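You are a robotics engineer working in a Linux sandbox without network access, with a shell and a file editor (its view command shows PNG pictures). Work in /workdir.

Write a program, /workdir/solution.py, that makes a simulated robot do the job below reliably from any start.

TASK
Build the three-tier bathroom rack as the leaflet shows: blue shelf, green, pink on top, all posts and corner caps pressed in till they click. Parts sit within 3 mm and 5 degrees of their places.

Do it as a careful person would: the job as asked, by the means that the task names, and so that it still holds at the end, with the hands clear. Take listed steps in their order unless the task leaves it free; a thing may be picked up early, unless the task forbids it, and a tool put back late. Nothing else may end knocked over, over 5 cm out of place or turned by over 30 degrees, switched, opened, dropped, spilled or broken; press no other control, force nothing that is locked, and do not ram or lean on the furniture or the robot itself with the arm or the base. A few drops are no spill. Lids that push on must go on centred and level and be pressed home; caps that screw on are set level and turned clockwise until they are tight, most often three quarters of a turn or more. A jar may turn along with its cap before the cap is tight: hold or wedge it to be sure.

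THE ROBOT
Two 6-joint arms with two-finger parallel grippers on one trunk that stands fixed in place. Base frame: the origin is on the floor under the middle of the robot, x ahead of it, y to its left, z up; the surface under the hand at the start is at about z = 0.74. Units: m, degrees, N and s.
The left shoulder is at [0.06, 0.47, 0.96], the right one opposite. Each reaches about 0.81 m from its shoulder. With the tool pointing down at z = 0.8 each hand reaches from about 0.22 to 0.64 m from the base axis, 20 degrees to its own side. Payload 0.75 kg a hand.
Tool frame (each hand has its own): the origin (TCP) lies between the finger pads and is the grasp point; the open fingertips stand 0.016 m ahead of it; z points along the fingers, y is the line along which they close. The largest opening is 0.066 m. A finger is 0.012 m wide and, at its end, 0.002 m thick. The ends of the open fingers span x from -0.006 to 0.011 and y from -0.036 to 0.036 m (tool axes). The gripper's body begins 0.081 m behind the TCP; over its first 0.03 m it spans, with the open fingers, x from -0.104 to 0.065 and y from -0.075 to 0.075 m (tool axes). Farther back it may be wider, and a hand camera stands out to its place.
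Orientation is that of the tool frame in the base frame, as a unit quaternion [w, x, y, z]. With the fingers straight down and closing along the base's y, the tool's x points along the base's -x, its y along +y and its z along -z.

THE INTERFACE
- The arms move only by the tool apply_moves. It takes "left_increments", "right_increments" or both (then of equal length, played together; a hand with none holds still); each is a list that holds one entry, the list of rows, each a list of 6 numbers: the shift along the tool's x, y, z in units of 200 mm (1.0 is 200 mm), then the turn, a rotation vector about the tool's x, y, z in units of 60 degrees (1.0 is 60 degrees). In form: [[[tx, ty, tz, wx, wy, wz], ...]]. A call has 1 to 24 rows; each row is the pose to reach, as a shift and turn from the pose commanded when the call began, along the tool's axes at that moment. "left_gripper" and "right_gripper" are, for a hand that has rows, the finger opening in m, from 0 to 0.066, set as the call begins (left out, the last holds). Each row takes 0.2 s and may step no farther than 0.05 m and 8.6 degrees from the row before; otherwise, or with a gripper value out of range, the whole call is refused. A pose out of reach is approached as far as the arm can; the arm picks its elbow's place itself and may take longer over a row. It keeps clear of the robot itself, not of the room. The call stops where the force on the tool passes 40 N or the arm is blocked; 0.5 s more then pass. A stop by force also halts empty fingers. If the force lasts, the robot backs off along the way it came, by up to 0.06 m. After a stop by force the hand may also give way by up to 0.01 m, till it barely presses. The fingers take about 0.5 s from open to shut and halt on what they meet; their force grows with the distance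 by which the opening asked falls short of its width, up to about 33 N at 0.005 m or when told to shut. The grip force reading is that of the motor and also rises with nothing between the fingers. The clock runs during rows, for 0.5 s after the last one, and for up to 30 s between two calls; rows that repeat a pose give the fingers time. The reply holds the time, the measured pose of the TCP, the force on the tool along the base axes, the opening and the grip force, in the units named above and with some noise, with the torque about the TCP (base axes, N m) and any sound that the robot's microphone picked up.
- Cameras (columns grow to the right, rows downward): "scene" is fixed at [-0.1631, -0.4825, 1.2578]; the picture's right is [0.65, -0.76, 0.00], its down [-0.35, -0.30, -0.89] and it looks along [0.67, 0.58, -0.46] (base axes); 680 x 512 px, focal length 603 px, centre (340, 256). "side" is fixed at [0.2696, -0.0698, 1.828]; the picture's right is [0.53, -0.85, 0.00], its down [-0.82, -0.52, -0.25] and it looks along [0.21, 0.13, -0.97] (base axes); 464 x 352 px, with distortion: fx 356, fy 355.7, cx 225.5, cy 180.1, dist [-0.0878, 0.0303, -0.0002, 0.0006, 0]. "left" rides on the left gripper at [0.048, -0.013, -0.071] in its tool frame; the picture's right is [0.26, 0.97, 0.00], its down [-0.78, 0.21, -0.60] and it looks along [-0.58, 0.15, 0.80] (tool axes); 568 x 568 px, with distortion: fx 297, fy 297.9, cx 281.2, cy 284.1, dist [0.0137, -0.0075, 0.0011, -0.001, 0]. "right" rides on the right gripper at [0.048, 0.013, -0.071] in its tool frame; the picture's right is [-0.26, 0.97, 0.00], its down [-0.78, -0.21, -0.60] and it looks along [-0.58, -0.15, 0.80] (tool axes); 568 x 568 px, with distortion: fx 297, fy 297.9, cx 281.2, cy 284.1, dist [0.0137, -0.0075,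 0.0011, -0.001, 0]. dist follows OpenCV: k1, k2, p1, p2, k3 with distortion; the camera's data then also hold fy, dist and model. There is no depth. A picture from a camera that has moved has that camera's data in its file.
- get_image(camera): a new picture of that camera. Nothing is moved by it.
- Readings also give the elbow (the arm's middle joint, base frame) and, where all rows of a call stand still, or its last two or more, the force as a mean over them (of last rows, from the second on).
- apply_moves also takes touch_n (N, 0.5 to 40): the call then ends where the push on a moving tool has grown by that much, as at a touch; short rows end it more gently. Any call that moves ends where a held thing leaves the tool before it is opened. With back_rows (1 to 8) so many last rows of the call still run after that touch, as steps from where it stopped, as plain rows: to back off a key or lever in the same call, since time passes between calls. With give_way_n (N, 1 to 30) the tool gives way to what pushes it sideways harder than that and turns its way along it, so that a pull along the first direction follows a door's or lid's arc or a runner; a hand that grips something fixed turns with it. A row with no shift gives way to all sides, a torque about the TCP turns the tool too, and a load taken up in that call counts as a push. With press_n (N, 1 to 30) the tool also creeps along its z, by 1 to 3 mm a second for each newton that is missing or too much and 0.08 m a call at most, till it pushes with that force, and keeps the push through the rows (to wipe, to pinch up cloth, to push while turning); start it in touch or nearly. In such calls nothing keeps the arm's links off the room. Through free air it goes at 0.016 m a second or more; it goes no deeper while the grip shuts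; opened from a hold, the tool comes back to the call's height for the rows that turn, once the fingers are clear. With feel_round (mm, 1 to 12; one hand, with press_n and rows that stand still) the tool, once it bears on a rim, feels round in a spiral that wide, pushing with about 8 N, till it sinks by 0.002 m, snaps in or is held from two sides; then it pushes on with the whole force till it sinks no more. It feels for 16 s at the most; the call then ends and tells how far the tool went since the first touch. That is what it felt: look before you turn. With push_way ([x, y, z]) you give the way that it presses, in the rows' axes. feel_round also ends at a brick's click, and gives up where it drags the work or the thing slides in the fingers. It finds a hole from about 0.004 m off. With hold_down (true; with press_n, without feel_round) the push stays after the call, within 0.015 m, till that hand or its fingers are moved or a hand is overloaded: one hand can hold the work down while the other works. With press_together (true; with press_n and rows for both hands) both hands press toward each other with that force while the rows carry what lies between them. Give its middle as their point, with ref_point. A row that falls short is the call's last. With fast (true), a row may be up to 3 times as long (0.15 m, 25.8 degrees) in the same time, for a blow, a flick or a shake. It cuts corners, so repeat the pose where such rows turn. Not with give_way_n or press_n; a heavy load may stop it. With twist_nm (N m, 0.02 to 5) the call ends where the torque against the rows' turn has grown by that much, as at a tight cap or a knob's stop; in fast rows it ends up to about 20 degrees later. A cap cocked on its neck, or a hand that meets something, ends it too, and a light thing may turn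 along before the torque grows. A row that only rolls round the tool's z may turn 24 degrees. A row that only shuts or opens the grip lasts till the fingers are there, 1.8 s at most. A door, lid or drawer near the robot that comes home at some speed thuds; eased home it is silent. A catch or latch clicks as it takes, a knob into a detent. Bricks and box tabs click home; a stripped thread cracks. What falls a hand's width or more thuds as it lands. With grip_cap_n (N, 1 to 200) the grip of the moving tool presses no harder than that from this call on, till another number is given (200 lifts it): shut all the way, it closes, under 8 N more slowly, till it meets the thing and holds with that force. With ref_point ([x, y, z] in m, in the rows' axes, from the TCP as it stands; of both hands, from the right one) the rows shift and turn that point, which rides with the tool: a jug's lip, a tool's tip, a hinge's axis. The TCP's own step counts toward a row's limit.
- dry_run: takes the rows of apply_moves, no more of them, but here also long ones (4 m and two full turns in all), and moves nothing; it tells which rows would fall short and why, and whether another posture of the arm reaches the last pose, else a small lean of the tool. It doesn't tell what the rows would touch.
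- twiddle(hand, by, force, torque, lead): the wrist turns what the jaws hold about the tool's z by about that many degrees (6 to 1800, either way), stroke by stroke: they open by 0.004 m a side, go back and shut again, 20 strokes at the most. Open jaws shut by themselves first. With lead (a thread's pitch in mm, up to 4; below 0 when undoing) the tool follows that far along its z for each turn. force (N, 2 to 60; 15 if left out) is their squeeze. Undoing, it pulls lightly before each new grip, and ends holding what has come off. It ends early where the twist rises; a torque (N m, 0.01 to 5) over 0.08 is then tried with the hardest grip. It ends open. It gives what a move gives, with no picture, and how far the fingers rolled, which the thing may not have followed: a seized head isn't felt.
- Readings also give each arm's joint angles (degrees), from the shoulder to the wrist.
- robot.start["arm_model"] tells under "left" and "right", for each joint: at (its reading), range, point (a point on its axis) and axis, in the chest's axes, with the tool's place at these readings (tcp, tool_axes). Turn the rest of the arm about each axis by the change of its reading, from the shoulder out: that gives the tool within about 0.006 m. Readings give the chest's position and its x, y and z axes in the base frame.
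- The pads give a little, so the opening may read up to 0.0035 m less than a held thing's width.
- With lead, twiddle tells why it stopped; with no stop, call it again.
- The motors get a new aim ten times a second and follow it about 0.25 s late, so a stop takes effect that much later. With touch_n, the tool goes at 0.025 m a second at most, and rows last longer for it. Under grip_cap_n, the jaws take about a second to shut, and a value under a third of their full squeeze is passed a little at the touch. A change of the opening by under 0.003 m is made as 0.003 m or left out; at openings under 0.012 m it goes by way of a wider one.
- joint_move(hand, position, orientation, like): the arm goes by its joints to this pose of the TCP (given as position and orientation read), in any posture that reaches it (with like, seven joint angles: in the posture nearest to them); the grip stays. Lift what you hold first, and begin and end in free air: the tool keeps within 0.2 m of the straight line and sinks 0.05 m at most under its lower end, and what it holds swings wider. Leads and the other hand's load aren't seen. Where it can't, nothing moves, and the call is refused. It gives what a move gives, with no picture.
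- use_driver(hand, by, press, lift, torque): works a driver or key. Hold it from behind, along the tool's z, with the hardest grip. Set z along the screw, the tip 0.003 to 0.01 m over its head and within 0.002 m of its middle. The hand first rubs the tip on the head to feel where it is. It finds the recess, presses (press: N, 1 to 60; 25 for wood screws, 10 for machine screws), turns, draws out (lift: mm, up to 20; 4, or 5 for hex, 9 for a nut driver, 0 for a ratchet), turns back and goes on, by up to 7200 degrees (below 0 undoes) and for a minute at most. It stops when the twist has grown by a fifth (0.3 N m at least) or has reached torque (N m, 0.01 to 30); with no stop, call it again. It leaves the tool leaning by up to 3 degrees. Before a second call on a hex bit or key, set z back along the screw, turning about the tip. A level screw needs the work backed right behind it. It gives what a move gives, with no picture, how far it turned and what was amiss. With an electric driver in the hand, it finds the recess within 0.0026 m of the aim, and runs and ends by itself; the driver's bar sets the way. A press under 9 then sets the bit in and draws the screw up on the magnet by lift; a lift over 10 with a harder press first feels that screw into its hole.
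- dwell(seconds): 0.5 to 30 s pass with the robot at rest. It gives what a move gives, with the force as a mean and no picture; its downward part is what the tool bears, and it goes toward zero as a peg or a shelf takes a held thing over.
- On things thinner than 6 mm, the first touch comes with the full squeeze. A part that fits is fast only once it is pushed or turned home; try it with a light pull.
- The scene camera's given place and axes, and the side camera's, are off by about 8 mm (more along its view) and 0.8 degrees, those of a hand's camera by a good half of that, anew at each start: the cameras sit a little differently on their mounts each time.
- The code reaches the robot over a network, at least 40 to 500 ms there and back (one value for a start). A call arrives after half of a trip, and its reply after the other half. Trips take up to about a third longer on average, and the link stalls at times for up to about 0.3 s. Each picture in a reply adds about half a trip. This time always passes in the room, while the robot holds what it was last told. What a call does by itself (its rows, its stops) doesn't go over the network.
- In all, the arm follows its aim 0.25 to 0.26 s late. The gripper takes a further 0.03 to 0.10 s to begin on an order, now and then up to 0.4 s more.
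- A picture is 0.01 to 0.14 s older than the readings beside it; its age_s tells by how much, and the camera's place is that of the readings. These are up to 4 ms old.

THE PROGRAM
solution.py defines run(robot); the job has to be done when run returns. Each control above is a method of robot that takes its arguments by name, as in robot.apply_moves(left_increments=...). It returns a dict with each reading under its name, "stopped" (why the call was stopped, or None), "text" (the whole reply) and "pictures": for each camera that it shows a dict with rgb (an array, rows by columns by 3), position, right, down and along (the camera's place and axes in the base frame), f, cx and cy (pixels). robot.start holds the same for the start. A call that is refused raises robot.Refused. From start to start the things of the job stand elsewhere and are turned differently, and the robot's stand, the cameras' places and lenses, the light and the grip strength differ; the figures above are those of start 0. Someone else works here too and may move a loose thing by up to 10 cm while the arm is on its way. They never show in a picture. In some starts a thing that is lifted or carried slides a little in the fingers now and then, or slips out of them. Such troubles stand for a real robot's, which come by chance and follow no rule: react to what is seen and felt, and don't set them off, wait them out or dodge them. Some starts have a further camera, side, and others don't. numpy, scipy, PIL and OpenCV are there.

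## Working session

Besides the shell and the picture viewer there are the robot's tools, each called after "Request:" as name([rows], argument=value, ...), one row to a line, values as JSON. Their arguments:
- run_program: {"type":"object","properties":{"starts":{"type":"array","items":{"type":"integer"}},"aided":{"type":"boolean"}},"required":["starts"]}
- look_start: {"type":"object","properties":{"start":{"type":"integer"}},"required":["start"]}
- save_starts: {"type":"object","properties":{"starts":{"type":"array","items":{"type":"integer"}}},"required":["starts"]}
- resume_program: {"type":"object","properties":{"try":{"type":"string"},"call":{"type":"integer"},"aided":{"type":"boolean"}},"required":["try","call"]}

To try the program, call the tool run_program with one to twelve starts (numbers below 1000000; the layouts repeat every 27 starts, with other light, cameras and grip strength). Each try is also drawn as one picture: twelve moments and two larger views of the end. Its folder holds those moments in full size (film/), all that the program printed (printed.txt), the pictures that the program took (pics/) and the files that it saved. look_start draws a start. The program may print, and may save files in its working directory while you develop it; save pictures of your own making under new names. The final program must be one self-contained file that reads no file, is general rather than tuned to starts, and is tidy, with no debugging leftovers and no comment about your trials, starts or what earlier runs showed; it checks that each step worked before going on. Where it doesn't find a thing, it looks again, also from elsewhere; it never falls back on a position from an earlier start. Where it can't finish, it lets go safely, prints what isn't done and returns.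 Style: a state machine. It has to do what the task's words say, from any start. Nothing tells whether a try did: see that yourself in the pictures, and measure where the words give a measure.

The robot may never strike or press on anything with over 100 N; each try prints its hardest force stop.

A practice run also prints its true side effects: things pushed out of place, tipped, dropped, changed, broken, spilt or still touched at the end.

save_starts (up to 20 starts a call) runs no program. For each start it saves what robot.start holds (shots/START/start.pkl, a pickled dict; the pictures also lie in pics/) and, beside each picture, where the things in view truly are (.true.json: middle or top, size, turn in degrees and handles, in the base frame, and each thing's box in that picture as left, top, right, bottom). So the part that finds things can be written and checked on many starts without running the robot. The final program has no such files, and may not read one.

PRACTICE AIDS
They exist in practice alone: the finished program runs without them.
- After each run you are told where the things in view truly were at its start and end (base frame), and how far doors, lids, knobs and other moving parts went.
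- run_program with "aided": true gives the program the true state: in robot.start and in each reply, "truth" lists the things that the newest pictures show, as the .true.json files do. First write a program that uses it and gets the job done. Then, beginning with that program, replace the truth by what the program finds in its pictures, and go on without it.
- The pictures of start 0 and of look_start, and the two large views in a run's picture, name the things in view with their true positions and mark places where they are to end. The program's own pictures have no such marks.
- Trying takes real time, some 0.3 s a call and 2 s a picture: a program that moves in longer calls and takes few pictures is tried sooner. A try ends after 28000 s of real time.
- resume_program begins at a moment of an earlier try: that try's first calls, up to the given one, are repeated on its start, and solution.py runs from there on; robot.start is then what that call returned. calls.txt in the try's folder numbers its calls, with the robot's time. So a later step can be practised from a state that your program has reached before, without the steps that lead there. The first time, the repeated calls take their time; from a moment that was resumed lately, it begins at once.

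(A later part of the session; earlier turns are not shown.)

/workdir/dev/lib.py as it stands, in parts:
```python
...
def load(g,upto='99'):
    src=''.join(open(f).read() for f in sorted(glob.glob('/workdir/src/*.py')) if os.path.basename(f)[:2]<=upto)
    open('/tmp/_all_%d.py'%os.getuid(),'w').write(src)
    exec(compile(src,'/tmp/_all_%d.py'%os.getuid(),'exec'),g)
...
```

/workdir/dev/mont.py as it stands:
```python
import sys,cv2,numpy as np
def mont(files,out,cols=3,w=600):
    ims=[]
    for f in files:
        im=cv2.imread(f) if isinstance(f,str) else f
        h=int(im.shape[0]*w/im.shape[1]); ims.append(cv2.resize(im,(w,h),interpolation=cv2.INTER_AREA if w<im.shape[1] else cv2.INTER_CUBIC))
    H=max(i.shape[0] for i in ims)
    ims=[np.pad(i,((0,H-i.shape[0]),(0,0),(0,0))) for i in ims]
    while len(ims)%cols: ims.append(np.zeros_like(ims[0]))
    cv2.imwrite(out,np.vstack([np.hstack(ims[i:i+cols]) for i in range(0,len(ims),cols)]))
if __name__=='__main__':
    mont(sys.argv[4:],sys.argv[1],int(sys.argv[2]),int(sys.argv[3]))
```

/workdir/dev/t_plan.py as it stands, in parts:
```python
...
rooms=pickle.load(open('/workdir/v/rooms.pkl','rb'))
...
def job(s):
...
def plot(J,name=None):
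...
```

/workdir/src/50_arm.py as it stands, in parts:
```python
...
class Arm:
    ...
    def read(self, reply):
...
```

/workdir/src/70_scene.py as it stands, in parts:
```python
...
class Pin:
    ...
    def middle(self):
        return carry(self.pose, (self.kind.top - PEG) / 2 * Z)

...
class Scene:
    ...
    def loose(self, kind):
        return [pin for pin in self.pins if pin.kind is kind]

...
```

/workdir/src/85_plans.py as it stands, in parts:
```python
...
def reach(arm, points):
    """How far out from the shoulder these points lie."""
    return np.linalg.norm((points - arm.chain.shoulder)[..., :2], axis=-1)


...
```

```bash
cd /workdir; cat src/50_arm.py src/60_space.py src/45_hand.py
```

```text
# ------------------------------------------------------------------ an arm

class Trouble(Exception):
    """A step didn't go as planned; the state machine looks again."""


def quaternion_axes(wxyz):
    return Rotation.from_quat(np.roll(wxyz, -1)).as_matrix()


def camera_pose(picture):
    u, _, v = np.linalg.svd(np.column_stack([picture['right'], picture['down'], picture['along']]))
    return pose(u @ v, picture['position'])


class Arm:
    """Moves one arm to true poses, in spite of its reading errors and friction.

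    Joint angles are always as read. A joint starts to move only once its
    command leads it by its dead band, so the command is kept that far ahead.
    """

    BAND = np.array([0.13, 1.0, 0.4, 0.18, 0.28, 0.16]) * DEG
    STIFFNESS = np.array([4.0, 4.2, 5.0, 1.2, 1.2, 0.6]) / DEG

    def __init__(self, robot, side):
        self.robot, self.side = robot, side
        start = robot.start
        self.chain = Chain(start['arm_model'][side], np.array(start['chest position']))
        picture = start['pictures'].get(side) or robot.get_image(camera=side)['pictures'][side]
        self.gains = white_balance(picture['rgb'])
        self.given_mount = inverse(self.chain.forward(self.chain.home)) @ camera_pose(picture)
        self.errors = np.zeros(21)      # joint offsets, joint sag, camera mount, shift of the base
        self.calibrated = False
        self.band = self.BAND
        self.doubt = np.array([np.diag([DEG, 0.25 * band]) ** 2 for band in self.BAND])
        self.load, self.clicks = None, 0
        self.whim = np.zeros(6)         # tips the choice of postures, so that a retry differs
        self.read(start)
        self.command = self.q.copy()

    @property
    def mount(self):
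        return nudged(self.given_mount, self.errors[12:18])

    @property
    def pose(self):
        return self.pose_at(self.q)

    def bent(self, q):
        """The true joint angles for these readings."""
        return q + self.errors[:6] + self.errors[6:12] * self.chain.levers(q)

    def pose_at(self, q):
        return shifted(self.chain.forward(self.bent(q)), self.errors[18:])

    def solve(self, T, leeway=0.0):
        """The readings at which the tool truly has this pose, or None."""
        true = self.chain.backward(shifted(T, -self.errors[18:]))
        if true is None:
            return None
        q = true - self.errors[:6]
        q = q + true - self.bent(q)
        return q if self.chain.allows(q, leeway) else None

    def azimuth(self, point):
        return heading(point - self.chain.shoulder)

    def read(self, reply):
        q = self.chain.angles(reply[self.side + '_joint angles'])
        T = pose(quaternion_axes(reply[self.side + '_orientation']), reply[self.side + '_position'])
        # The joint readings are rounded; the pose reading sharpens them.
        trust = np.repeat([1 / (0.2 * MM), 1 / (0.1 * DEG)], 3)
        J = self.chain.jacobian(q, T[:3, 3]) * trust[:, None]
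        error = gap(T, self.chain.forward(q)) * trust
        self.q = q + np.linalg.solve(J.T @ J + np.eye(6) / (0.05 * DEG) ** 2, J.T @ error)
        self.opening = reply[self.side + '_grip_width']
        self.force = np.array(reply[self.side + '_contact_force'])

    def listen(self, reply):
        self.clicks += len(re.findall('snap|click', reply['text']))

    def look(self):
        reply = self.robot.get_image(camera=self.side)
        picture = reply['pictures'][self.side]
        self.listen(reply)
        q = self.chain.backward(camera_pose(picture) @ inverse(self.given_mount))
        if q is not None and np.abs(q - self.q).max() < 3 * DEG:
            self.q = q
        return Shot(self, picture)

    def send(self, rows, opening=None):
        """One call of apply_moves; rows are poses relative to the command."""
        order = {self.side + '_increments': [[
            np.r_[row[:3, 3] / 0.2, turn_vector(row[:3, :3]) / (60 * DEG)].tolist() for row in rows]]}
        if opening is not None:
            order[self.side + '_gripper'] = float(np.clip(opening, 0, OPEN))
        try:
            reply = self.robot.apply_moves(**order)
        except self.robot.Refused as refusal:
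            raise Trouble(f'a move of the {self.side} arm was refused: {refusal}') from refusal
        self.read(reply)
        self.listen(reply)
        if reply['stopped'] or 'out of reach' in reply['text']:
            self.command = self.q.copy()
            self.doubt[:, 0, 0] += DEG ** 2
            raise Trouble(f"the {self.side} arm was stopped: {reply['stopped'] or 'out of reach'}")

    def play(self, commands, opening=None):
        """Run through these joint commands."""
        steps, last = [], self.command
        for q in np.minimum(commands, self.chain.top):
            step = gap(self.chain.forward(q), self.chain.forward(last))
            count = int(max(norm(step[:3]) / 0.044, norm(step[3:]) / (7.8 * DEG))) + 1
            steps += [last + (q - last) * (k + 1) / count for k in range(count)]
            last = q
        for chunk in np.array_split(steps, -(-len(steps) // 24)):
            back = inverse(self.chain.forward(self.command))
            self.send([back @ self.chain.forward(q) for q in chunk], opening)
            self.command, opening = chunk[-1], None

    def follow(self, path, touching=False, opening=None):
        """Take the joints along a path, leading each by its dead band."""
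        commands, command, last, ways = [], self.command, self.q, np.zeros(6)
        start = turned_at = self.q
        for q in path:
            moves = np.abs(q - last) > 0.03 * DEG
            turned_at = np.where(moves & (np.sign(q - last) != ways), last, turned_at)
            ways = np.where(moves, np.sign(q - last), ways)
            last = np.where(moves, q, last)
            command = np.where(moves, q + ways * self.band, command)
            commands.append(command)
        self.play(commands + commands[-1:], opening)
        if not touching:
            self.learn(ways, (self.q - turned_at) * ways > 0.1 * DEG, norm(np.ptp([start, *path], axis=0)))

    def learn(self, ways, followed, travel):
        """Kalman update of each joint's command and dead band, from how far it trails."""
        self.doubt += np.diag([0.05 * DEG + 0.012 * travel, 0.005 * DEG + 0.0003 * travel]) ** 2
        surprise = self.command - self.q - ways * self.band
        surprise = np.where(followed, surprise, ways * np.maximum(ways * surprise + 0.05 * DEG, 0))
        seen = np.c_[np.abs(ways), ways]
        spread = np.einsum('jab,jb->ja', self.doubt, seen)
        gain = spread / ((spread * seen).sum(1) + (0.14 * DEG) ** 2)[:, None]
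        self.command = self.command - gain[:, 0] * surprise
        self.band = np.clip(self.band + gain[:, 1] * surprise, 0.4 * self.BAND, 2.2 * self.BAND)
        self.doubt -= gain[:, :, None] * spread[:, None, :] * followed[:, None, None]

    def swing(self, *goals, opening=None):
        """Go through free air by the joints, easing in and out."""
        path, last = [], self.q
        for q in goals:
            way = gap(self.pose_at(q), self.pose_at(last))
            count = int(max(norm(way[:3]) / 0.03, np.abs(q - last).max() / (6 * DEG), norm(way[3:]) / (6 * DEG))) + 2
            path += [last + (q - last) * (1 - np.cos(np.pi * (k + 1) / count)) / 2 for k in range(count)]
            last = q
        self.follow(path, opening=opening)

    def line_to(self, T, step):
        """Joint angles along a straight line from here, or None."""
        start = self.pose
        way = gap(T, start)
        count = int(max(norm(way[:3]) / step, norm(way[3:]) / (4 * DEG))) + 1
        path = [self.solve(nudged(start, way * np.sin(np.pi / 2 * (k + 1) / count)), 3 * DEG) for k in range(count)]
        if any(q is None for q in path) or np.abs(np.diff([self.q] + path, axis=0)).max() > 40 * DEG:
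            return None
        return path

    def slide(self, T, step=0.012, touching=False):
        """Go straight to a pose."""
        path = self.line_to(T, step)
        if path is None:
            raise Trouble(f'the {self.side} arm cannot go straight there')
        self.follow(path, touching)

    def settle(self, T, point=(0, 0, 0), within=(0.6 * MM, 0.6 * MM, 1.2 * MM), axes=None, twist=1.0 * DEG, tries=7):
        """Trim till a point of the tool is where pose T puts it, within so much along these axes."""
        scale = belief(within, twist, T[:3, :3] if axes is None else axes)
        for attempt in range(tries + 1):
            here = self.pose
            error = np.r_[carry(T, point) - carry(here, point), gap(T, here)[3:]]
            misfit = np.sqrt(error @ scale @ error)
            if misfit < 1.1 + 0.08 * attempt or attempt == tries:
                return misfit
            J = self.chain.jacobian(self.bent(self.q), carry(here, point))
            effort = np.diag((self.band / self.band.min()) / DEG ** 2)
            change = np.linalg.solve(J.T @ scale @ J + effort, J.T @ scale @ error)
            self.follow([self.q + 0.85 * change])

    def press(self, point, force, travel):
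        """Push a point of the tool straight down, harder and harder. True if it clicks.

        Each joint's command is moved by what its spring needs to bear the
        force, so the tool neither leans nor shoves sideways.
        """
        clicks, tip, rest = self.clicks, carry(self.pose, point), self.command
        spring = -self.chain.jacobian(self.bent(self.q), tip)[2] / self.STIFFNESS
        push = 0.0
        for _ in range(14):
            push += np.clip(force + 1 - self.force[2], 3, 6)
            self.play([rest + push * spring] * 3)
            sunk = tip[2] - carry(self.pose, point)[2]
            LOG_('    press', round(push, 1), 'F', self.force, 'sunk', round(sunk / MM, 1), 'tip', (carry(self.pose, point) - tip) / MM, self.clicks - clicks)
            if self.clicks > clicks or sunk > travel or self.force[2] > force:
                break
        self.play([self.command + (self.q - self.command) * t for t in (0.4, 0.8, 1)])
        return self.clicks > clicks

    def grip(self, opening):
        """Set the fingers, with the arm standing still."""
        self.send([np.eye(4)] * 3, opening)
        return self.opening


# -------------------------------------------------------------- free space
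# An obstacle is a cloud of balls: rows of x, y, z and radius.

ROBOT_FRONT = 0.16
SWEEP = np.array([0.6, 0.6, 0.5, 0.25, 0.25, 0.15])     # how far the hand moves as each joint turns
BODY_MARGIN = 4 * MM        # the hand's body keeps this much farther off than its fingers


def balls(points, radius):
    points = np.reshape(points, (-1, 3))
    return np.c_[points, np.full(len(points), radius)]


def beads(a, b, spacing):
    return np.linspace(a, b, int(norm(np.subtract(b, a)) / spacing) + 2)


def lattice(low, high, spacing):
    """Points that fill a box."""
    ticks = [np.unique(np.linspace(a, b, int((b - a) / spacing) + 2)) for a, b in zip(low, high)]
    return np.stack(np.meshgrid(*ticks), -1).reshape(-1, 3)


def outline(half, height, spacing):
    corners = np.array([[1, 1, 0], [-1, 1, 0], [-1, -1, 0], [1, -1, 0]]) * [*half, 0] + Z * height
    return np.vstack([beads(a, b, spacing) for a, b in zip(corners, np.roll(corners, 1, 0))])


def shelf_cloud(T):
    half = SHELF_HALF - 2 * MM
    points = [outline(half, -2 * MM, 0.006), outline(half, -0.018, 0.01), outline(half, -0.032, 0.01),
              lattice([*-half, -0.032], [*half, -0.032], 0.03)]
    return np.vstack([balls(carry(T, np.vstack(points)), 2 * MM), balls(carry(T, HOLES - 0.008 * Z), 0.011)])


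def pin_cloud(kind, T):
    body = beads(0.004 * Z, (kind.body - 0.006) * Z, 0.007)
    pegs = np.array([-0.009, kind.top - 0.005])[:, None] * Z
    return np.vstack([balls(carry(T, body), kind.radius), balls(carry(T, pegs), 6 * MM)])


def stand_cloud(T):
    half = STAND_HALF - 2 * MM
    points = [outline(half, -2 * MM, 0.005), lattice([*-half, -2 * MM], [*half, -2 * MM], 0.012)]
    return balls(carry(T, np.vstack(points)), 2 * MM)


def arm_cloud(arm, q):
    points, T = arm.chain.frames(arm.bent(q))[0], arm.pose_at(q)
    boxes = hand_boxes(arm.opening)
    return np.vstack([
        balls(beads(points[1], points[2], 0.03), 0.06), balls(beads(points[2], points[3], 0.02), 0.04),
        balls(carry(T, np.vstack([lattice(*box, 0.008) for box in boxes[:12]])), 0.0),
        balls(carry(T, np.vstack([lattice(*box, 0.022) for box in boxes[12:]])), 3 * MM)])


@dataclass
class Load:
    """What a hand holds."""
    what: object                # a pin's kind or a shelf's colour
    grasp: np.ndarray           # its pose in the tool
    rest: np.ndarray = None     # a pose in which it can be let go
    rough: bool = False         # held so that it can only be put down again

    @property
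    def in_line(self):
        """Whether a pin points along the fingers, peg first."""
        return self.grasp[2, 2] < -np.cos(8 * DEG)

    @property
    def box(self):
        if self.what in COLOURS:
            return np.array([[[*-SHELF_HALF, -SHELF_HEIGHT[self.what]], [*SHELF_HALF, 0]]])
        r = self.what.radius
        return np.array([[[-r, -r, -PEG], [r, r, self.what.top]]])

    @property
    def held_at(self):
        """How high up a pin the pads hold it."""
        return carry(inverse(self.grasp), (PAD, 0, FINGERTIP - 6 * MM))[2]

    def centre(self):
        """Shut fingers bring a pin's axis into the plane between them."""
        point, axis = carry(self.grasp, self.held_at * Z), self.grasp[:3, 2]
        squared = pose(turn_between(axis, axis * [1, 0, 1]), point * [1, 0, 1])
        self.grasp = squared @ shifted(self.grasp, -point)

    def cloud(self, T):
        return shelf_cloud(T) if self.what in COLOURS else pin_cloud(self.what, T)


def joint_distance(a, b):
    return np.abs(b - a) @ SWEEP


class Space:
    """The room that an arm has among obstacles, with a given opening and load."""

    def __init__(self, arm, obstacles, opening=None, load=None):
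        self.arm, self.load = arm, load
        self.cloud = np.vstack([np.zeros((0, 4)), *obstacles])
        self.boxes = hand_boxes(arm.opening if opening is None else opening)
        self.fingers, self.body = box_corners(self.boxes[:FINGER_BOXES]), box_corners(self.boxes[FINGER_BOXES:])

    def clearance(self, q, low_work=0.0):
        """The least gap round the arm; low_work lets the fingers that much nearer the table."""
        points, _, T = self.arm.chain.frames(self.arm.bent(q))
        T = shifted(T, self.arm.errors[18:])
        body, tips = carry(T, self.body), carry(T, self.fingers)
        P, radii = carry(inverse(T), self.cloud[:, :3]), self.cloud[:, 3]
        gaps = [0.08, body[:, 2].min() - TABLE - BODY_MARGIN, body[:, 0].min() - ROBOT_FRONT]
        near = (np.abs(P + 0.1 * Z) - radii[:, None] < [0.19, 0.15, 0.2]).all(1)
        if near.any():
            distances = box_distances(P[near], self.boxes) - radii[near, None]
            gaps += [distances[:, :FINGER_BOXES].min(), distances[:, FINGER_BOXES:].min() - BODY_MARGIN]
        if self.load is not None:
            tips = np.vstack([tips, carry(T @ self.load.grasp, box_corners(self.load.box))])
            gaps.append((box_distances(carry(inverse(self.load.grasp), P), self.load.box)[:, 0] - radii).min(initial=1))
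        fore = points[3] - points[2]
        offsets = self.cloud[:, :3] - points[2]
        offsets -= np.clip(offsets @ fore / (fore @ fore), 0, 1)[:, None] * fore
        gaps.append((np.linalg.norm(offsets, axis=1) - radii).min(initial=1) - 0.04)
        return min(*gaps, tips[:, 2].min() - TABLE + low_work)

    @property
    def margin(self):
        return 0.02 if self.arm.calibrated else 0.05

    def passable(self, a, b):
        """Whether the joints may go straight from a to b; close to an end, the gap may be as small as there."""
        count = int(joint_distance(a, b) / 0.025) + 2
        first, last = (self.clearance(q) - 0.006 for q in (a, b))
        return all(self.clearance(a + (b - a) * k / count)
                   > min(first + k * 0.004, last + (count - k) * 0.004, self.margin) for k in range(1, count))

    def raised(self, q, lift):
        """The same tool axes, higher up, and drawn in if the reach needs it."""
        T = self.arm.pose_at(q)
        for inward in (0, 0.03, 0.06, 0.1, 0.15, 0.2):
            higher = self.arm.solve(shifted(T, lift * Z - inward * level(q[0])))
            if higher is not None and np.abs(higher - q).max() < 100 * DEG:
                return higher
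        return q

    def route(self, goal):
        """Joint angles to pass on the way to a goal, or None."""
        start = self.arm.q
        for up, down in ((0, 0), (0.06, 0), (0, 0.06), (0.06, 0.06), (0.13, 0.06), (0.06, 0.13), (0.13, 0.13),
                         (0.24, 0.13), (0.13, 0.24), (0.24, 0.24)):
            stops = [self.raised(q, lift) for q, lift in ((start, up), (goal, down)) if lift]
            if all(self.clearance(q) > self.margin for q in stops) and all(
                    self.passable(a, b) for a, b in zip([start] + stops, stops + [goal])):
                return stops + [goal]
        return self.search(start, goal)

    def search(self, start, goal):
        """Grow ways at random from both ends till two of them meet."""
        random, sides, chain = np.random.default_rng(0), ([[start]], [[goal]]), self.arm.chain
        for n in range(1500):
            own, other = sides[n % 2], sides[1 - n % 2]
            way = own[random.integers(len(own))]
            q = np.clip(way[-1] + random.normal(size=6) * random.uniform(0.03, 0.15) / SWEEP, chain.low, chain.high)
            if self.clearance(q) > self.margin and self.passable(way[-1], q):
                own.append(way + [q])
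                rest = min(other, key=lambda rest: joint_distance(q, rest[-1]))
                if self.passable(q, rest[-1]):
                    return self.shortened((own[-1] + rest[::-1])[::1 - 2 * (n % 2)])[1:]
        return None

    def shortened(self, path):
        if len(path) < 3:
            return path
        k = next(k for k in range(len(path) - 1, 0, -1) if k == 1 or self.passable(path[0], path[k]))
        return path[:1] + self.shortened(path[k:])


# ------------------------------------------------------ the gripper's shape

OPEN = 0.066
FINGERTIP = 16 * MM     # how far the fingertips stand ahead of the TCP
PAD = 3 * MM            # how far the pads' middle lies along the tool's x


def finger_outlines(opening):
    """Convex pieces that cover what the hand's camera sees of the fingers."""
    finger = [(8, 0, 16), (-1.5, 0, 16), (8, 1, 16), (24, 32, -55), (-30, 8, -62), (-30, 90, -62)]
    slider = [(x, y, z) for y in (4, 60) for x, z in ((26.5, -46), (15, -42), (5, -60), (28, -60))]
    return [(np.array(piece) * MM + Y * opening / 2) * [1, s, 1] for s in (1, -1) for piece in (finger, slider)]


FINGER_STEPS = (16, 12, 7, 2, -4, -11, -20, -32, -45, -72)
FINGER_BOXES = 2 * (len(FINGER_STEPS) - 1)


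def hand_boxes(opening):
    """Low and high corners of boxes round the fingers, then the rail, cameras and wrist."""
    boxes = []
    for front, back in zip(FINGER_STEPS, FINGER_STEPS[1:]):
        d = min(16 - (front + 2 * back) / 3, 62)
        for s in (1, -1):
            ys = sorted(s * (opening / 2 / MM + np.array([0, 1.8 + 0.46 * d])))
            boxes.append([(-1.5 - 0.38 * d, ys[0], back), (8 + 0.27 * d, ys[1], front)])
    boxes += [[(-22, -76, -98), (24, 76, -71)], [(20, -27, -92), (56, 27, -69)], [(56, -27, -88), (65, 27, -78)],
              [(-105, -28, -140), (-20, 28, -93)], [(-34, -38, -225), (34, 38, -92)]]
    return np.array(boxes) * MM


def box_distances(P, boxes):
    """Signed distance of each point (rows) from each box (columns)."""
    out = np.maximum(boxes[:, 0] - P[:, None], P[:, None] - boxes[:, 1])
    return np.sqrt((np.maximum(out, 0) ** 2).sum(2)) + np.minimum(out.max(2), 0)


def box_corners(boxes):
    return np.concatenate([np.where(pick, boxes[:, 1], boxes[:, 0]) for pick in product((0, 1), repeat=3)])
```

```bash
cd /workdir; cat src/30_vision.py src/10_geometry.py
```

```text
# ------------------------------------------------------------------ vision

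WOOD = np.array([0.25, -0.51])      # log(red / green), log(blue / green)
TINT = {'blue': (-1, 0, 1.25), 'green': (-1, 1.45, -0.2), 'pink': (0.5, -1.2, 1.15)}


def ramp(x, low, high):
    return np.clip((x - low) / (high - low), 0, 1)


def chroma(rgb):
    logs = np.log(np.maximum(rgb, 0) + 3)
    return logs[..., 0] - logs[..., 1], logs[..., 2] - logs[..., 1]


def white_balance(rgb):
    """Gains that give the table in this picture its usual colour and brightness."""
    soft = cv2.GaussianBlur(np.asarray(rgb, np.float32), (0, 0), 1.5)
    a, b = chroma(soft)
    wood = (a > 0.1) & (b < -0.33) & (soft[..., 0] > 45)
    if wood.mean() < 0.03:
        return np.ones(3, np.float32)
    return (90 * np.exp([WOOD[0], 0, WOOD[1]]) / np.median(soft[wood], 0)).astype(np.float32)


def sample(image, uv):
    uv = np.asarray(uv, np.float32)
    return cv2.remap(image, uv[..., 0], uv[..., 1], cv2.INTER_CUBIC, borderMode=cv2.BORDER_REPLICATE)


class Shot:
    """A hand camera's picture, with the arm's joints as it was taken."""

    def __init__(self, arm, picture):
        self.arm, self.q, self.opening = arm, arm.q.copy(), arm.opening
        self.rgb = np.asarray(picture['rgb'], np.float32) * arm.gains
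        self.focal = np.array([picture['f'], picture.get('fy', picture['f'])], float)
        self.centre = np.array([picture['cx'], picture['cy']], float)
        self.dist = np.asarray(picture.get('dist', np.zeros(5)), float)
        self.relocate()

    def relocate(self):
        """Take the camera's place from the arm's calibration as it stands."""
        self.tool = self.arm.pose_at(self.q)
        self.eye = self.tool @ self.arm.mount

    def project(self, P):
        """Pixels of points given in the camera's frame."""
        depth = np.maximum(P[..., 2], 1e-3)
        x, y = np.clip(P[..., 0] / depth, -1.7, 1.7), np.clip(P[..., 1] / depth, -1.7, 1.7)
        k1, k2, p1, p2, k3 = self.dist
        r = x * x + y * y
        g = 1 + r * (k1 + r * (k2 + r * k3))
        return np.stack([x * g + 2 * p1 * x * y + p2 * (r + 2 * x * x),
                         y * g + p1 * (r + 2 * y * y) + 2 * p2 * x * y], -1) * self.focal + self.centre

    def pixels(self, P):
        """Pixels of points given in the base frame."""
        return self.project(carry(inverse(self.eye), P))

    def on_plane(self, uv, height):
        """Where these pixels' rays meet a level plane; far off if they don't."""
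        K = np.array([[self.focal[0], 0, self.centre[0]], [0, self.focal[1], self.centre[1]], [0, 0, 1]])
        flat = cv2.undistortPoints(np.asarray(uv, float).reshape(-1, 1, 2), K, self.dist)[:, 0]
        rays = np.c_[flat, np.ones(len(flat))] @ self.eye[:3, :3].T
        return self.eye[:3, 3] + rays * ((height - self.eye[2, 3]) / np.minimum(rays[:, 2], -0.05))[:, None]

    def lookup(self, image, uv):
        """The image's values at these pixels, and zero outside it."""
        ij = np.rint(uv).astype(int)
        size = np.array(image.shape[1::-1])
        inside = ((ij >= 0) & (ij < size)).all(-1)
        ij = np.clip(ij, 0, size - 1)
        return image[ij[..., 1], ij[..., 0]] * inside

    @cached_property
    def free(self):
        """The pixels that the hand's own fingers leave free."""
        hidden = np.zeros(self.rgb.shape[:2], np.uint8)
        for piece in finger_outlines(self.opening):
            P = carry(inverse(self.arm.mount), piece)
            uv = P[:, :2] / np.maximum(P[:, 2:], 2 * MM) * self.focal + self.centre
            cv2.fillConvexPoly(hidden, cv2.convexHull(np.rint(uv).astype(np.int32)), 1)
        hidden[[0, -1]] = hidden[:, [0, -1]] = 1
        margin = 4 if self.arm.calibrated else 20
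        return cv2.distanceTransform(1 - hidden, cv2.DIST_L2, 3) > margin

    def without(self, pieces, hidden=None):
        """A copy in which the pixels behind these convex pieces, or this mask, don't count."""
        hidden = np.zeros(self.rgb.shape[:2], np.uint8) if hidden is None else hidden
        for piece in pieces:
            if carry(inverse(self.eye), piece)[:, 2].min() > 0.01:
                cv2.fillConvexPoly(hidden, cv2.convexHull(np.rint(self.pixels(piece)).astype(np.int32)), 1)
        other = copy(self)
        other.free = self.free & (cv2.dilate(hidden, np.ones((9, 9), np.uint8)) == 0)
        return other

    @cached_property
    def soft(self):
        return cv2.GaussianBlur(self.rgb, (0, 0), 1.0)

    @cached_property
    def hues(self):
        return chroma(self.soft)

    @cached_property
    def greyness(self):
        """How much each pixel looks like white or grey plastic."""
        a, b = self.hues
        return (ramp(a - b, 0.42, 0.24) * ramp(a - b, -0.5, -0.32) * ramp(np.abs(a), 0.28, 0.16)).astype(np.float32)

    @cached_property
    def woodness(self):
        a, b = self.hues
        return (ramp(a, 0.04, 0.1) * ramp(a - b, 0.24, 0.4) * ramp(b, -0.12, -0.2)).astype(np.float32)

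    @cached_property
    def darkness(self):
        """How much each pixel looks like a hole in wood."""
        red = self.soft[..., 0]
        around = cv2.medianBlur(np.clip(red, 1, 255).astype(np.uint8), 41)
        return (ramp(red / around, 0.7, 0.45) * ramp(self.hues[0], -0.05, 0.1)).astype(np.float32)

    def coloured(self, colour):
        """The pixels that have this shelf's colour."""
        a, b = self.hues
        hue = {'blue': (a < -0.25) & (b > 0.14), 'green': (a < -0.2) & (b < -0.13),
               'pink': (a > 0.2) & (b > -0.17)}[colour]
        return hue & (self.soft.max(2) > 28)


@dataclass
class Marks:
    """Points of a model, each with the picture edge that it should lie on."""
    points: np.ndarray
    targets: np.ndarray
    normals: np.ndarray
    weights: np.ndarray


@dataclass
class Fit:
    pose: np.ndarray
    information: np.ndarray
    hits: float
    count: int

    @property
    def share(self):
        """The part of the model's visible edges that the pictures bear out."""
        return self.hits / max(self.count, 1)


def belief(shift, spin, axes=np.eye(3)):
    """Information matrix from standard deviations along and about some axes."""
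    H = np.zeros((6, 6))
    for k, spread in ((0, shift), (3, spin)):
        H[k:k + 3, k:k + 3] = axes @ np.diag(1 / (np.ones(3) * spread) ** 2) @ axes.T
    return H


def spread_in(T, shift, spin):
    """A belief in pose T, given in mm and degrees along its own axes."""
    return belief(np.array(shift) * MM, np.array(spin) * DEG, T[:3, :3])


def fit(shots, measure, start, prior, reaches, expected=None):
    """Move a model till it lies on the pictures' edges.

    measure(shot, model pose in the camera, reach) gives the marks; prior says
    how firmly the model is held to the expected pose.
    """
    T, expected = start, start if expected is None else expected
    for reach in reaches:
        found = [(shot, measure(shot, inverse(shot.eye) @ T, reach)) for shot in shots]
        found = [(shot, marks) for shot, marks in found if marks is not None]
        if not found:
            return Fit(T, prior, 0, 0)
        for _ in range(3):
            H, pull, hits = np.zeros((6, 6)), prior @ gap(expected, T), 0
            for shot, marks in found:
                P = carry(inverse(shot.eye) @ T, marks.points)
                error = ((marks.targets - shot.project(P)) * marks.normals).sum(1)
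                across = marks.normals * shot.focal / P[:, 2:]
                slope = np.c_[across, -(across * P[:, :2]).sum(1) / P[:, 2]] @ shot.eye[:3, :3].T
                rows = np.c_[slope, np.cross(marks.points @ T[:3, :3].T, slope)]
                weights = marks.weights / (1 + (4 * error / reach) ** 2)
                H += (rows * weights[:, None]).T @ rows
                pull += rows.T @ (weights * error)
                hits += marks.weights[np.abs(error) < 0.4 * reach].sum()
            T = nudged(T, np.linalg.solve(H + prior, pull))
    return Fit(T, H, hits, sum(len(marks.points) for _, marks in found))


def profiles(image, uv, normals, steps):
    """The image's values across each edge, averaged a little along it."""
    line = uv[:, None] + normals[:, None] * steps[None, :, None]
    along = np.c_[-normals[:, 1], normals[:, 0]][:, None]
    return sum(sample(image, line + k * along) for k in (-1, 0, 1)) / 3


def best_peaks(slopes, merit, steps, reach):
    """For each profile, where its best rise lies and how good it is."""
    peak = (slopes[:, 1:-1] >= slopes[:, 2:]) & (slopes[:, 1:-1] > slopes[:, :-2])
    merit = np.where(peak, np.maximum(merit[:, 1:-1], 0), 0)
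    rows, best = np.arange(len(slopes)), (merit * np.exp(-0.5 * (steps[1:-1] / reach) ** 2)).argmax(1)
    a, b, c = (slopes[rows, best + k] for k in range(3))
    fine = 0.25 * np.clip((a - c) / np.minimum(a - 2 * b + c, -1e-6), -1, 1)
    return steps[best + 1] + fine, merit[rows, best]


def shelf_marks(colour):
    """Measures the rim, holes and floor slots of a shelf."""
    channels = {}

    def measure(shot, T, reach):
        if shot not in channels:
            channels[shot] = cv2.GaussianBlur(shot.rgb @ np.float32(TINT[colour]), (0, 0), 0.6)
        place, direction, side, width = SHELF_EDGES
        P, eye = carry(T, place), inverse(T)[:3, 3]
        uv = shot.project(P)
        tangent = unit(shot.project(carry(T, place + direction * 1e-4)) - uv)
        normals = np.c_[-tangent[:, 1], tangent[:, 0]]
        scale = ((shot.project(carry(T, place + side * 1e-4)) - uv) * normals).sum(1) / 1e-4
        normals *= np.sign(scale)[:, None]
        seen = (P[:, 2] > 0.02) & shot.lookup(shot.free, uv) & (eye[2] > 0.02)
        seen &= np.abs(scale) * width > min(0.9 * reach, 6)
        at_top = place + (eye - place) * (place[:, 2] / (place[:, 2] - eye[2]))[:, None]
        open_floor = (np.abs(at_top[:, :2]) < SHELF_HALF - 6 * MM).all(1)
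        for hole, t in product(HOLES, (0, 0.5, 1)):
            open_floor &= np.linalg.norm((place + (at_top - place) * t - hole)[:, :2], axis=1) > 14 * MM
        seen &= open_floor | (place[:, 2] > -5 * MM)
        # Where a wall's outside shows as a narrow strip, its foot would be taken for the rim.
        strip = ((uv - shot.project(carry(T, place - 0.032 * Z + 0.6 * MM * side))) * normals).sum(1)
        seen &= (width < 20 * MM) | (strip < 0.5) | (strip > 2 * reach + 2)
        if seen.sum() < 20:
            return None
        steps = np.arange(-reach - 1, reach + 1.01, 0.5)
        values = profiles(channels[shot], uv[seen], normals[seen], steps)
        slopes = values[:, 2:] - values[:, :-2]
        offset, strength = best_peaks(slopes, slopes, steps[1:-1], reach)
        weights = np.clip(strength / max(np.percentile(strength, 70), 3), 0, 1)
        return Marks(place[seen], uv[seen] + normals[seen] * offset[:, None], normals[seen], weights)

    return measure


def silhouette(shot, T, pieces, spacing=2.0):
    """Points on the outline of convex pieces, with the normals pointing in."""
    hulls = []
    for piece in pieces:
        uv = shot.project(carry(T, piece))
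        order = cv2.convexHull(uv.astype(np.float32), returnPoints=False)[:, 0]
        sides = np.roll(uv[order], -1, 0) - uv[order]
        hulls.append((piece[order], uv[order], np.linalg.norm(sides, axis=1), unit(sides[:, ::-1] * [-1, 1])))
    points, normals = [], []
    for n, (corners, _, lengths, inward) in enumerate(hulls):
        ends = np.cumsum(lengths)
        marks = np.arange(0, ends[-1], spacing)
        k = np.searchsorted(ends, marks, 'right')
        t = (1 - (ends[k] - marks) / lengths[k])[:, None]
        P = corners[k] * (1 - t) + np.roll(corners, -1, 0)[k] * t
        outside = shot.project(carry(T, P)) - 1.5 * inward[k]
        bare = np.ones(len(P), bool)
        for _, uv, _, other in hulls[:n] + hulls[n + 1:]:
            bare &= (outside @ other.T - (uv * other).sum(1)).min(1) < -0.5
        points.append(P[bare])
        normals.append(inward[k][bare])
    return np.vstack(points), np.vstack(normals)


def pin_marks(kind):
    """Measures the outline of a post or cap."""

    def measure(shot, T, reach):
        if T[2, 3] < 0.02:
            return None
        points, normals = silhouette(shot, T, kind.pieces)
        P = carry(T, points)
        uv = shot.project(P)
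        seen = (P[:, 2] > 0.02) & shot.lookup(shot.free, uv)
        if seen.sum() < 10:
            return None
        points, normals, uv = points[seen], normals[seen], uv[seen]
        steps = np.arange(-reach - 3, reach + 3.01, 0.5)
        values = profiles(shot.rgb, uv, normals, steps)
        grey = profiles(shot.greyness, uv, normals, steps)
        slopes = np.linalg.norm(values[:, 6:-4] - values[:, 4:-6], axis=2)
        inner, outer = grey[:, 10:], grey[:, :-10]
        merit = np.sqrt(slopes) * inner * (1 - 0.6 * outer)
        offset, strength = best_peaks(slopes, merit, steps[5:-5], reach)
        return Marks(points, uv + normals * offset[:, None], normals, ramp(strength, 0.8, 2.6))

    return measure


def hull_marks(points, blob):
    """Lays the convex hull of a model's points round a blob of pixels."""
    normals = np.array([level(a)[:2] for a in np.arange(40) * np.pi / 20])
    rim = cv2.convexHull(cv2.findNonZero(blob.astype(np.uint8)))[:, 0].astype(float)
    targets = rim[(rim @ normals.T).argmax(0)] + 0.5 * normals

    def measure(shot, T, reach):
        uv = shot.project(carry(T, points))
        outmost = (uv @ normals.T).argmax(0)
        cut_off = ~shot.lookup(shot.free, uv[outmost]) | ~shot.lookup(shot.free, targets + 4 * normals)
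        too_small = ((targets - uv[outmost]) * normals).sum(1) > 0
        return Marks(points[outmost], targets, normals, 1.0 * (too_small | ~cut_off))

    return measure


def blobs(mask, gap_=0, least=20):
    """The mask's connected patches, largest first, with gaps this wide bridged."""
    mask = cv2.morphologyEx(mask.astype(np.uint8), cv2.MORPH_OPEN, np.ones((2, 2), np.uint8), anchor=(0, 0))
    joined = cv2.dilate(mask, np.ones((gap_ + 1, gap_ + 1), np.uint8))
    _, labels, stats, _ = cv2.connectedComponentsWithStats(joined)
    areas = stats[1:, cv2.CC_STAT_AREA]
    return [(labels == k + 1) & (mask > 0) for k in np.argsort(-areas)[:40] if areas[k] >= least]


def blob_middle(shot, blob, height):
    """The middle and the area of a blob, laid on a level plane."""
    rim = shot.on_plane(cv2.convexHull(cv2.findNonZero(blob.astype(np.uint8)))[:, 0], height)
    return (rim.min(0) + rim.max(0)) / 2, cv2.contourArea(rim[:, :2].astype(np.float32))


def refine_shelf(shot, colour, start, prior):
    measure = shelf_marks(colour)
    return max((fit([shot], measure, start, prior, reaches) for reaches in ((4, 3, 2, 2), (10, 7, 5, 3, 2, 2))),
               key=lambda found: found.hits)


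def good_shelf(found, hits=70):
    return found is not None and found.share > 0.5 and found.hits > hits


def find_shelf(shot, colour, height):
    """Look for a level shelf whose top is at about this height."""
    doubt = 1 if shot.arm.calibrated else 6
    prior = belief((0.1, 0.1, doubt * 2 * MM), (doubt * 0.5 * DEG, doubt * 0.5 * DEG, 1))
    best = None
    for blob in blobs(shot.coloured(colour) & shot.free, 6, 300)[:3]:
        middle, area = blob_middle(shot, blob, height - 0.01)
        if not 0.008 < area < 0.07 or norm(middle - shot.eye[:3, 3]) > 0.65:
            continue
        measure = hull_marks(shelf_hull(colour), blob)
        guesses = [fit([shot], measure, flat_pose(*middle[:2], height, yaw), prior, (200, 80, 40, 20, 10, 6))
                   for yaw in np.arange(4) * np.pi / 4]
        for guess in sorted(guesses, key=lambda g: -g.hits)[:2]:
            found = refine_shelf(shot, colour, guess.pose, belief(0.01, 3 * DEG))
            # The leaflet's drawings of the shelves fail this test.
            T = found.pose
            real = T[0, 3] < FARTHEST and angle_between(T[:3, 2], Z) < (3 + doubt) * DEG and abs(
                T[2, 3] - height) < (3 + 5 * doubt) * MM
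            if real and (best is None or found.hits > best.hits):
                best = found
        if good_shelf(best):
            return best
    return None


# ---------------------------------------------------------------- geometry
# Poses are 4x4 matrices. Lengths are in metres, angles in radians.

MM = 0.001
DEG = np.pi / 180
X, Y, Z = np.eye(3)


def norm(v):
    return float(np.linalg.norm(v))


def unit(v):
    v = np.asarray(v, float)
    return v / np.maximum(np.linalg.norm(v, axis=-1, keepdims=True), 1e-12)


def skew(v):
    return np.array([[0, -v[2], v[1]], [v[2], 0, -v[0]], [-v[1], v[0], 0]])


def turn(w):
    """Rotation matrix of a rotation vector."""
    a = norm(w)
    if a < 1e-12:
        return np.eye(3)
    k = skew(np.asarray(w) / a)
    return np.eye(3) + np.sin(a) * k + (1 - np.cos(a)) * (k @ k)


def turn_vector(R):
    return Rotation.from_matrix(R).as_rotvec()


def turn_between(a, b):
    """The shortest rotation that takes direction a to direction b."""
    c = np.cross(unit(a), unit(b))
    angle = np.arctan2(norm(c), unit(a) @ unit(b))
    return turn((unit(c) if norm(c) > 1e-9 else frame_along(a)[:, 0]) * angle)


def angle_between(a, b):
    return float(np.arccos(np.clip(unit(a) @ unit(b), -1, 1)))


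def frame_along(z, x=None):
    """Axes with the given z, and x as near to the given x as may be."""
    z = unit(z)
    if x is None:
        x = X if abs(z[0]) < 0.8 else Y
    y = unit(np.cross(z, x))
    return np.column_stack([np.cross(y, z), y, z])


def pose(R=None, p=(0, 0, 0)):
    T = np.eye(4)
    if R is not None:
        T[:3, :3] = R
    T[:3, 3] = p
    return T


def inverse(T):
    return pose(T[:3, :3].T, -T[:3, :3].T @ T[:3, 3])


def carry(T, P):
    return np.asarray(P) @ T[:3, :3].T + T[:3, 3]


def shifted(T, d):
    return pose(T[:3, :3], T[:3, 3] + d)


def nudged(T, x):
    """T shifted by x[:3] and turned about its own origin by x[3:]."""
    return pose(turn(x[3:]) @ T[:3, :3], T[:3, 3] + x[:3])


def gap(A, B):
    """The nudge that takes pose B to pose A."""
    return np.r_[A[:3, 3] - B[:3, 3], turn_vector(A[:3, :3] @ B[:3, :3].T)]


def flat_pose(x, y, z, yaw):
    return pose(turn(Z * yaw), (x, y, z))


def heading(v):
    return float(np.arctan2(v[1], v[0]))


def level(angle):
    return np.array([np.cos(angle), np.sin(angle), 0.0])


def wrapped(angle, period=2 * np.pi):
    return (angle + period / 2) % period - period / 2
```

```bash
cd /workdir/dev; cat > build.py <<'E'
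"""src/*.py -> tidy single file"""
import ast,glob,sys,re
src=''.join(open(f).read() for f in sorted(glob.glob('/workdir/src/*.py')))
lines=src.split('\n');drop=set()
for n in ast.walk(ast.parse(src)):
    if isinstance(n,ast.Expr) and isinstance(n.value,ast.Call) and getattr(n.value.func,'id','') in('DEBUG','STATE','LOG_','SHOTS_'):
        drop|=set(range(n.lineno-1,n.end_lineno))
out='\n'.join(l for i,l in enumerate(lines) if i not in drop and not l.endswith('# dbg')).rstrip()+'\n'
out=re.sub(r'\n{4,}','\n\n\n',out)
tree=ast.parse(out)
names={}
for n in ast.walk(tree):
    for k in('id','attr'):
        if hasattr(n,k) and isinstance(getattr(n,'ctx',None),ast.Load):names[getattr(n,k)]=1
for n in ast.walk(tree):
    d=n.name if isinstance(n,(ast.FunctionDef,ast.ClassDef)) else n.id if isinstance(n,ast.Name) and isinstance(n.ctx,ast.Store) else n.attr if isinstance(n,ast.Attribute) and isinstance(n.ctx,ast.Store) else None
    if d and d not in names and d not in('run','_','__init__') and f"'{d}'" not in out:print('unused',d,n.lineno)
for f in ast.walk(tree):
    if isinstance(f,ast.FunctionDef):
        used={n.id for n in ast.walk(f) if isinstance(n,ast.Name) and isinstance(n.ctx,ast.Load)}
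        for n in ast.walk(f):
            d=n.id if isinstance(n,ast.Name) and isinstance(n.ctx,ast.Store) else n.arg if isinstance(n,ast.arg) else None
            if d and d not in used and d not in('_','self'):print('unused local',d,f.name)
for i,l in enumerate(out.split('\n')):
    if len(l)>120:print('long',i+1,len(l),l.strip()[:60])
open(sys.argv[1] if sys.argv[1:] else '/tmp/built.py','w').write(out);print(len(out.split('\n')),'lines')
E
python build.py; time python t_mock.py -v 6 18 24 2>&1 | tail -40
```

```text
unused covariance 972
unused local reach hull_marks
unused local reach measure
unused local cost places
long 1231 128 return 0.5 * np.exp(-room / (5 * DEG)).sum() + 0.06 * np.abs
long 1814 122 return best_grip(self.left, here, shelf, WALL_GRIPS, lambda 
long 1861 124 tool, edges = self.holding_at(scene.tier_pose(scene.tiers)),
long 2260 122 x, y, yaw = self.random.uniform((scene.front + 0.045, scene.
2507 lines
   place blue 4.25 [0.41 0.59] 0.0 0
   place blue 4.36 [0.4  0.59] 0.0 0
   place blue 4.69 [0.38 0.59] 0.0 0
   place blue 0.63 [0.41 0.29] 70.0 0
   place green 0.9 [0.41 0.55] 0.0 0
   place blue 0.67 [0.38 0.28] 90.0 0
   rest [(np.float64(0.4), array([ 0.31, -0.1 ])), (np.float64(0.5), array([ 0.32, -0.14]))]
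6 148 [g] [b] Rp0.3h WIPE Rp0.2h Rp0.4h Rp0.4h [g] Rp0.4h Rp0.4h Rp0.7h Rp0.9h Rc~2.8 down [p] Rc0.1h Rc0.3h Rc0.5h <fetch_pin: no cap is within reach> <fetch_pin: no cap is within reach> <fetch_pin: no cap is within reach> <fetch_pin: no cap is within reach> <fetch_pin: no cap is within reach> <fetch_pin: no cap is within reach> <fetch_pin: no cap is within reach> <fetch_pin: no cap is within reach> <Not finished: 3 of 3 shelves are in place, and 11 of 12 posts and caps are pressed in.>
   place blue 1.06 [0.41 0.35] 0.0 0
18 121 [b] Lp0.7 Rp0.3h Rp0.4h Rp0.4h [g] Rp0.4h Rp0.6hh WIPEh Rp1.0h Rp1.5h [p] Rc0.3h Lc0.2hh Lc0.4hh <fetch_pin: no cap is within reach> <fetch_pin: no cap is within reach> <fetch_pin: no cap is within reach> <fetch_pin: no cap is within reach> <fetch_pin: no cap is within reach> <fetch_pin: no cap is within reach> <fetch_pin: no cap is within reach> <fetch_pin: no cap is within reach> <Not finished: 3 of 3 shelves are in place, and 11 of 12 posts and caps are pressed in.>
   place blue 4.14 [0.34 0.17] 90.0 0
24 115 [b] Rp0.2h Rp0.2h Rp0.3h Rp0.2h [g] Rp0.3h Rp0.3h Rp0.4h Rp0.7h [p] Rc0.5h Rc0.2h Rc0.5h <fetch_pin: no cap is within reach> <fetch_pin: no cap is within reach> <fetch_pin: no cap is within reach> <fetch_pin: no cap is within reach> <fetch_pin: no cap is within reach> <fetch_pin: no cap is within reach> <fetch_pin: no cap is within reach> <fetch_pin: no cap is within reach> <Not finished: 3 of 3 shelves are in place, and 11 of 12 posts and caps are pressed in.>
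real	6m24.067s
user	6m23.316s
sys	0m0.111s
```

```bash
cd /workdir/dev; cat > t_tmp.py <<'E'
from t_plan import *
ims=[]
for s in (6,18,24,21,10,19):
    J=job(s);sc=J.scene
    print(s,'front',round(sc.front,3),'wall',round(sc.wall,3),'leaf',sc.leaflet[0,0].round(3),rooms[s],[(p.middle[:2].round(3).tolist(),round(reach(J.left,p.middle),3),round(reach(J.right,p.middle),3)) for p in sc.loose(CAP)])
    ims.append(plot(J,s))
mont(ims,'/tmp/m.png',3,588)
E
python t_tmp.py; ls /workdir/shots/6 /workdir/shots/6/pics
```

```text
6 front 0.25 wall 0.69 leaf 0.732 (0.25, 0.69, np.float64(0.7320000000000005)) [([0.64, -0.031], np.float64(0.766), np.float64(0.727)), ([0.425, -0.257], np.float64(0.813), np.float64(0.422)), ([0.633, -0.131], np.float64(0.83), np.float64(0.666)), ([0.45, -0.305], np.float64(0.868), np.float64(0.423))]
18 front 0.25 wall 0.84 leaf 0.675 (0.25, 0.84, np.float64(0.6540000000000005)) [([0.526, 0.106], np.float64(0.591), np.float64(0.741)), ([0.444, -0.212], np.float64(0.783), np.float64(0.463)), ([0.622, -0.02], np.float64(0.746), np.float64(0.72)), ([0.365, 0.177], np.float64(0.423), np.float64(0.715))]
24 front 0.25 wall 0.69 leaf 0.666 (0.25, 0.69, np.float64(0.5920000000000004)) [([0.646, 0.033], np.float64(0.731), np.float64(0.772)), ([0.618, -0.191], np.float64(0.865), np.float64(0.624)), ([0.301, -0.013], np.float64(0.54), np.float64(0.517)), ([0.439, -0.322], np.float64(0.878), np.float64(0.407))]
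21 front 0.25 wall 0.79 leaf 0.66 (0.25, 0.7899999999999999, np.float64(0.6560000000000005)) [([0.352, -0.111], np.float64(0.65), np.float64(0.463)), ([0.347, -0.008], np.float64(0.558), np.float64(0.544)), ([0.577, 0.046], np.float64(0.669), np.float64(0.73)), ([0.64, -0.053], np.float64(0.781), np.float64(0.714))]
10 front 0.25 wall 0.79 leaf 0.728 (0.25, 0.7899999999999999, np.float64(0.7280000000000005)) [([0.289, -0.03], np.float64(0.55), np.float64(0.496)), ([0.35, -0.123], np.float64(0.66), np.float64(0.452)), ([0.572, -0.08], np.float64(0.751), np.float64(0.644)), ([0.596, -0.008], np.float64(0.718), np.float64(0.708))]
19 front 0.25 wall 0.69 leaf 0.776 (0.25, 0.69, np.float64(0.7760000000000006)) [([0.403, -0.04], np.float64(0.615), np.float64(0.55)), ([0.517, -0.274], np.float64(0.873), np.float64(0.497)), ([0.393, 0.127], np.float64(0.478), np.float64(0.683)), ([0.369, -0.184], np.float64(0.724), np.float64(0.421))]
/workdir/shots/6:
pics
start.pkl

/workdir/shots/6/pics:
000_left.json
000_left.png
000_left.true.json
000_right.json
000_right.png
000_right.true.json
000_scene.json
000_scene.png
000_scene.true.json
000_side.json
000_side.png
000_side.true.json
```

View /tmp/m.png

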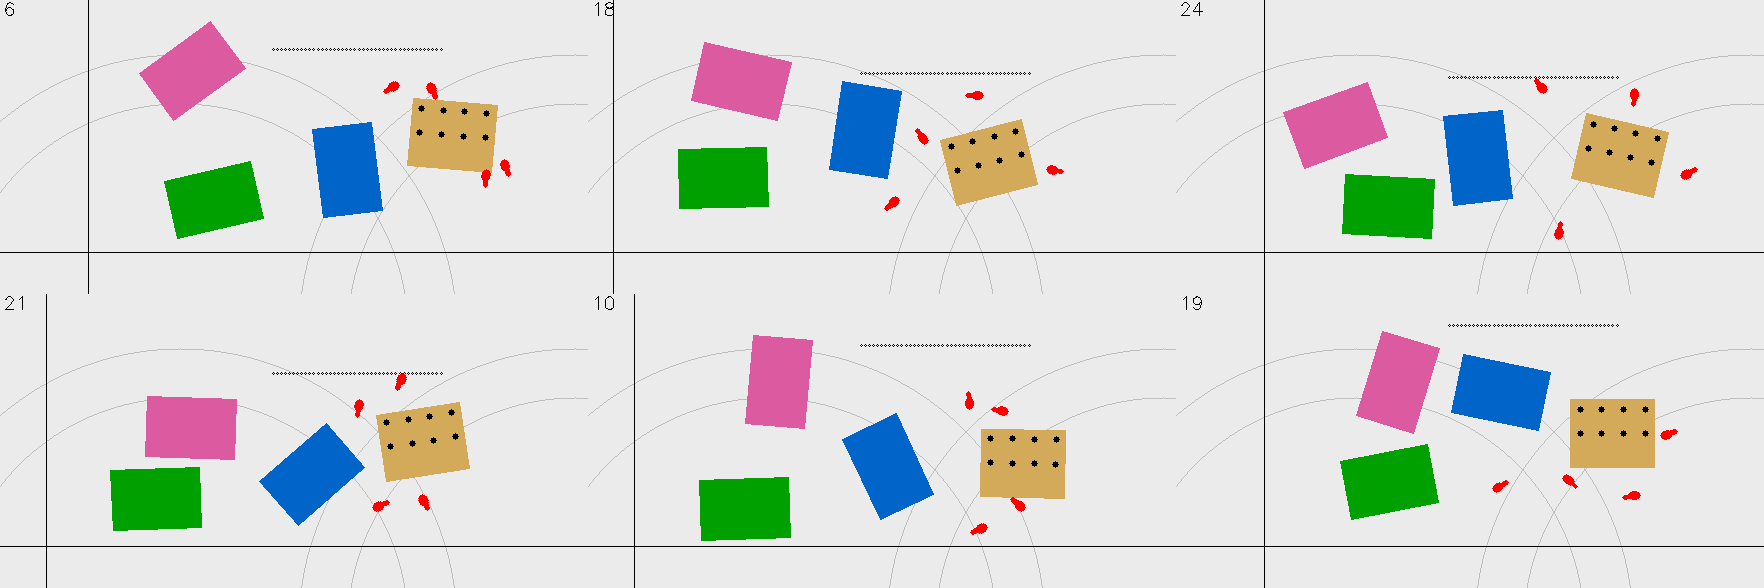

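```bash
cd /workdir/dev; ls ../runs/025_start24 ../runs/024_start6 | head -50; python mont.py /tmp/m.png 3 620 ../shots/{6,18,24}/pics/000_scene.png ../shots/{6,18,24}/pics/000_left.png; cat ../shots/24/pics/000_scene.true.json | head -c 1500
```

```text
../runs/024_start6:
cal.pkl
calls.txt
errors.pkl
film
film.png
pics
printed.txt
solution.py
sweep.pkl
truth.pkl

../runs/025_start24:
cal.pkl
calls.txt
errors.pkl
film
film.png
pics
printed.txt
scene.pkl
solution.py
sweep.pkl
truth.pkl
{"time_s": 0.0, "things": [{"name": "blue shelf", "centre": [0.474, 0.181, 0.761], "size": [0.21, 0.14, 0.042], "yaw": -174.0, "tilt": 0, "foot_top_z": [0.74, 0.782], "box": [247, 214, 380, 288]}, {"name": "green shelf", "centre": [0.358, 0.394, 0.757], "size": [0.21, 0.14, 0.034], "yaw": -93.0, "tilt": 0, "foot_top_z": [0.74, 0.774], "box": [189, 187, 271, 250]}, {"name": "pink shelf", "centre": [0.552, 0.52, 0.757], "size": [0.21, 0.14, 0.034], "yaw": -70.0, "tilt": 0, "foot_top_z": [0.74, 0.774], "box": [251, 158, 348, 209]}, {"name": "rack post", "centre": [0.554, -0.094, 0.795], "size": [0.018, 0.018, 0.094], "yaw": 77.0, "tilt": 0, "foot_top_z": [0.748, 0.842], "box": [417, 272, 432, 323]}, {"name": "rack post", "centre": [0.543, -0.145, 0.795], "size": [0.018, 0.018, 0.094], "yaw": 77.0, "tilt": 0, "foot_top_z": [0.748, 0.842], "box": [426, 291, 443, 344]}, {"name": "rack post", "centre": [0.531, -0.195, 0.795], "size": [0.018, 0.018, 0.094], "yaw": 77.0, "tilt": 0, "foot_top_z": [0.748, 0.842], "box": [437, 313, 455, 368]}, {"name": "rack post", "centre": [0.52, -0.246, 0.795], "size": [0.018, 0.018, 0.094], "yaw": 77.0, "tilt": 0, "foot_top_z": [0.748, 0.842], "box": [449, 337, 468, 395]}, {"name": "rack post", "centre": [0.497, -0.081, 0.795], "size": [0.018, 0.018, 0.094], "yaw":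 77.0, "tilt": 0, "foot_top_z": [0.748, 0.842], "box": [379, 275, 392, 326]}, {"name": "rack post", "centre": [0.486, -0.132, 0.795], "size": [0.018, 0.018, 0.094], "yaw": 77.0, "tilt": 0, 
```

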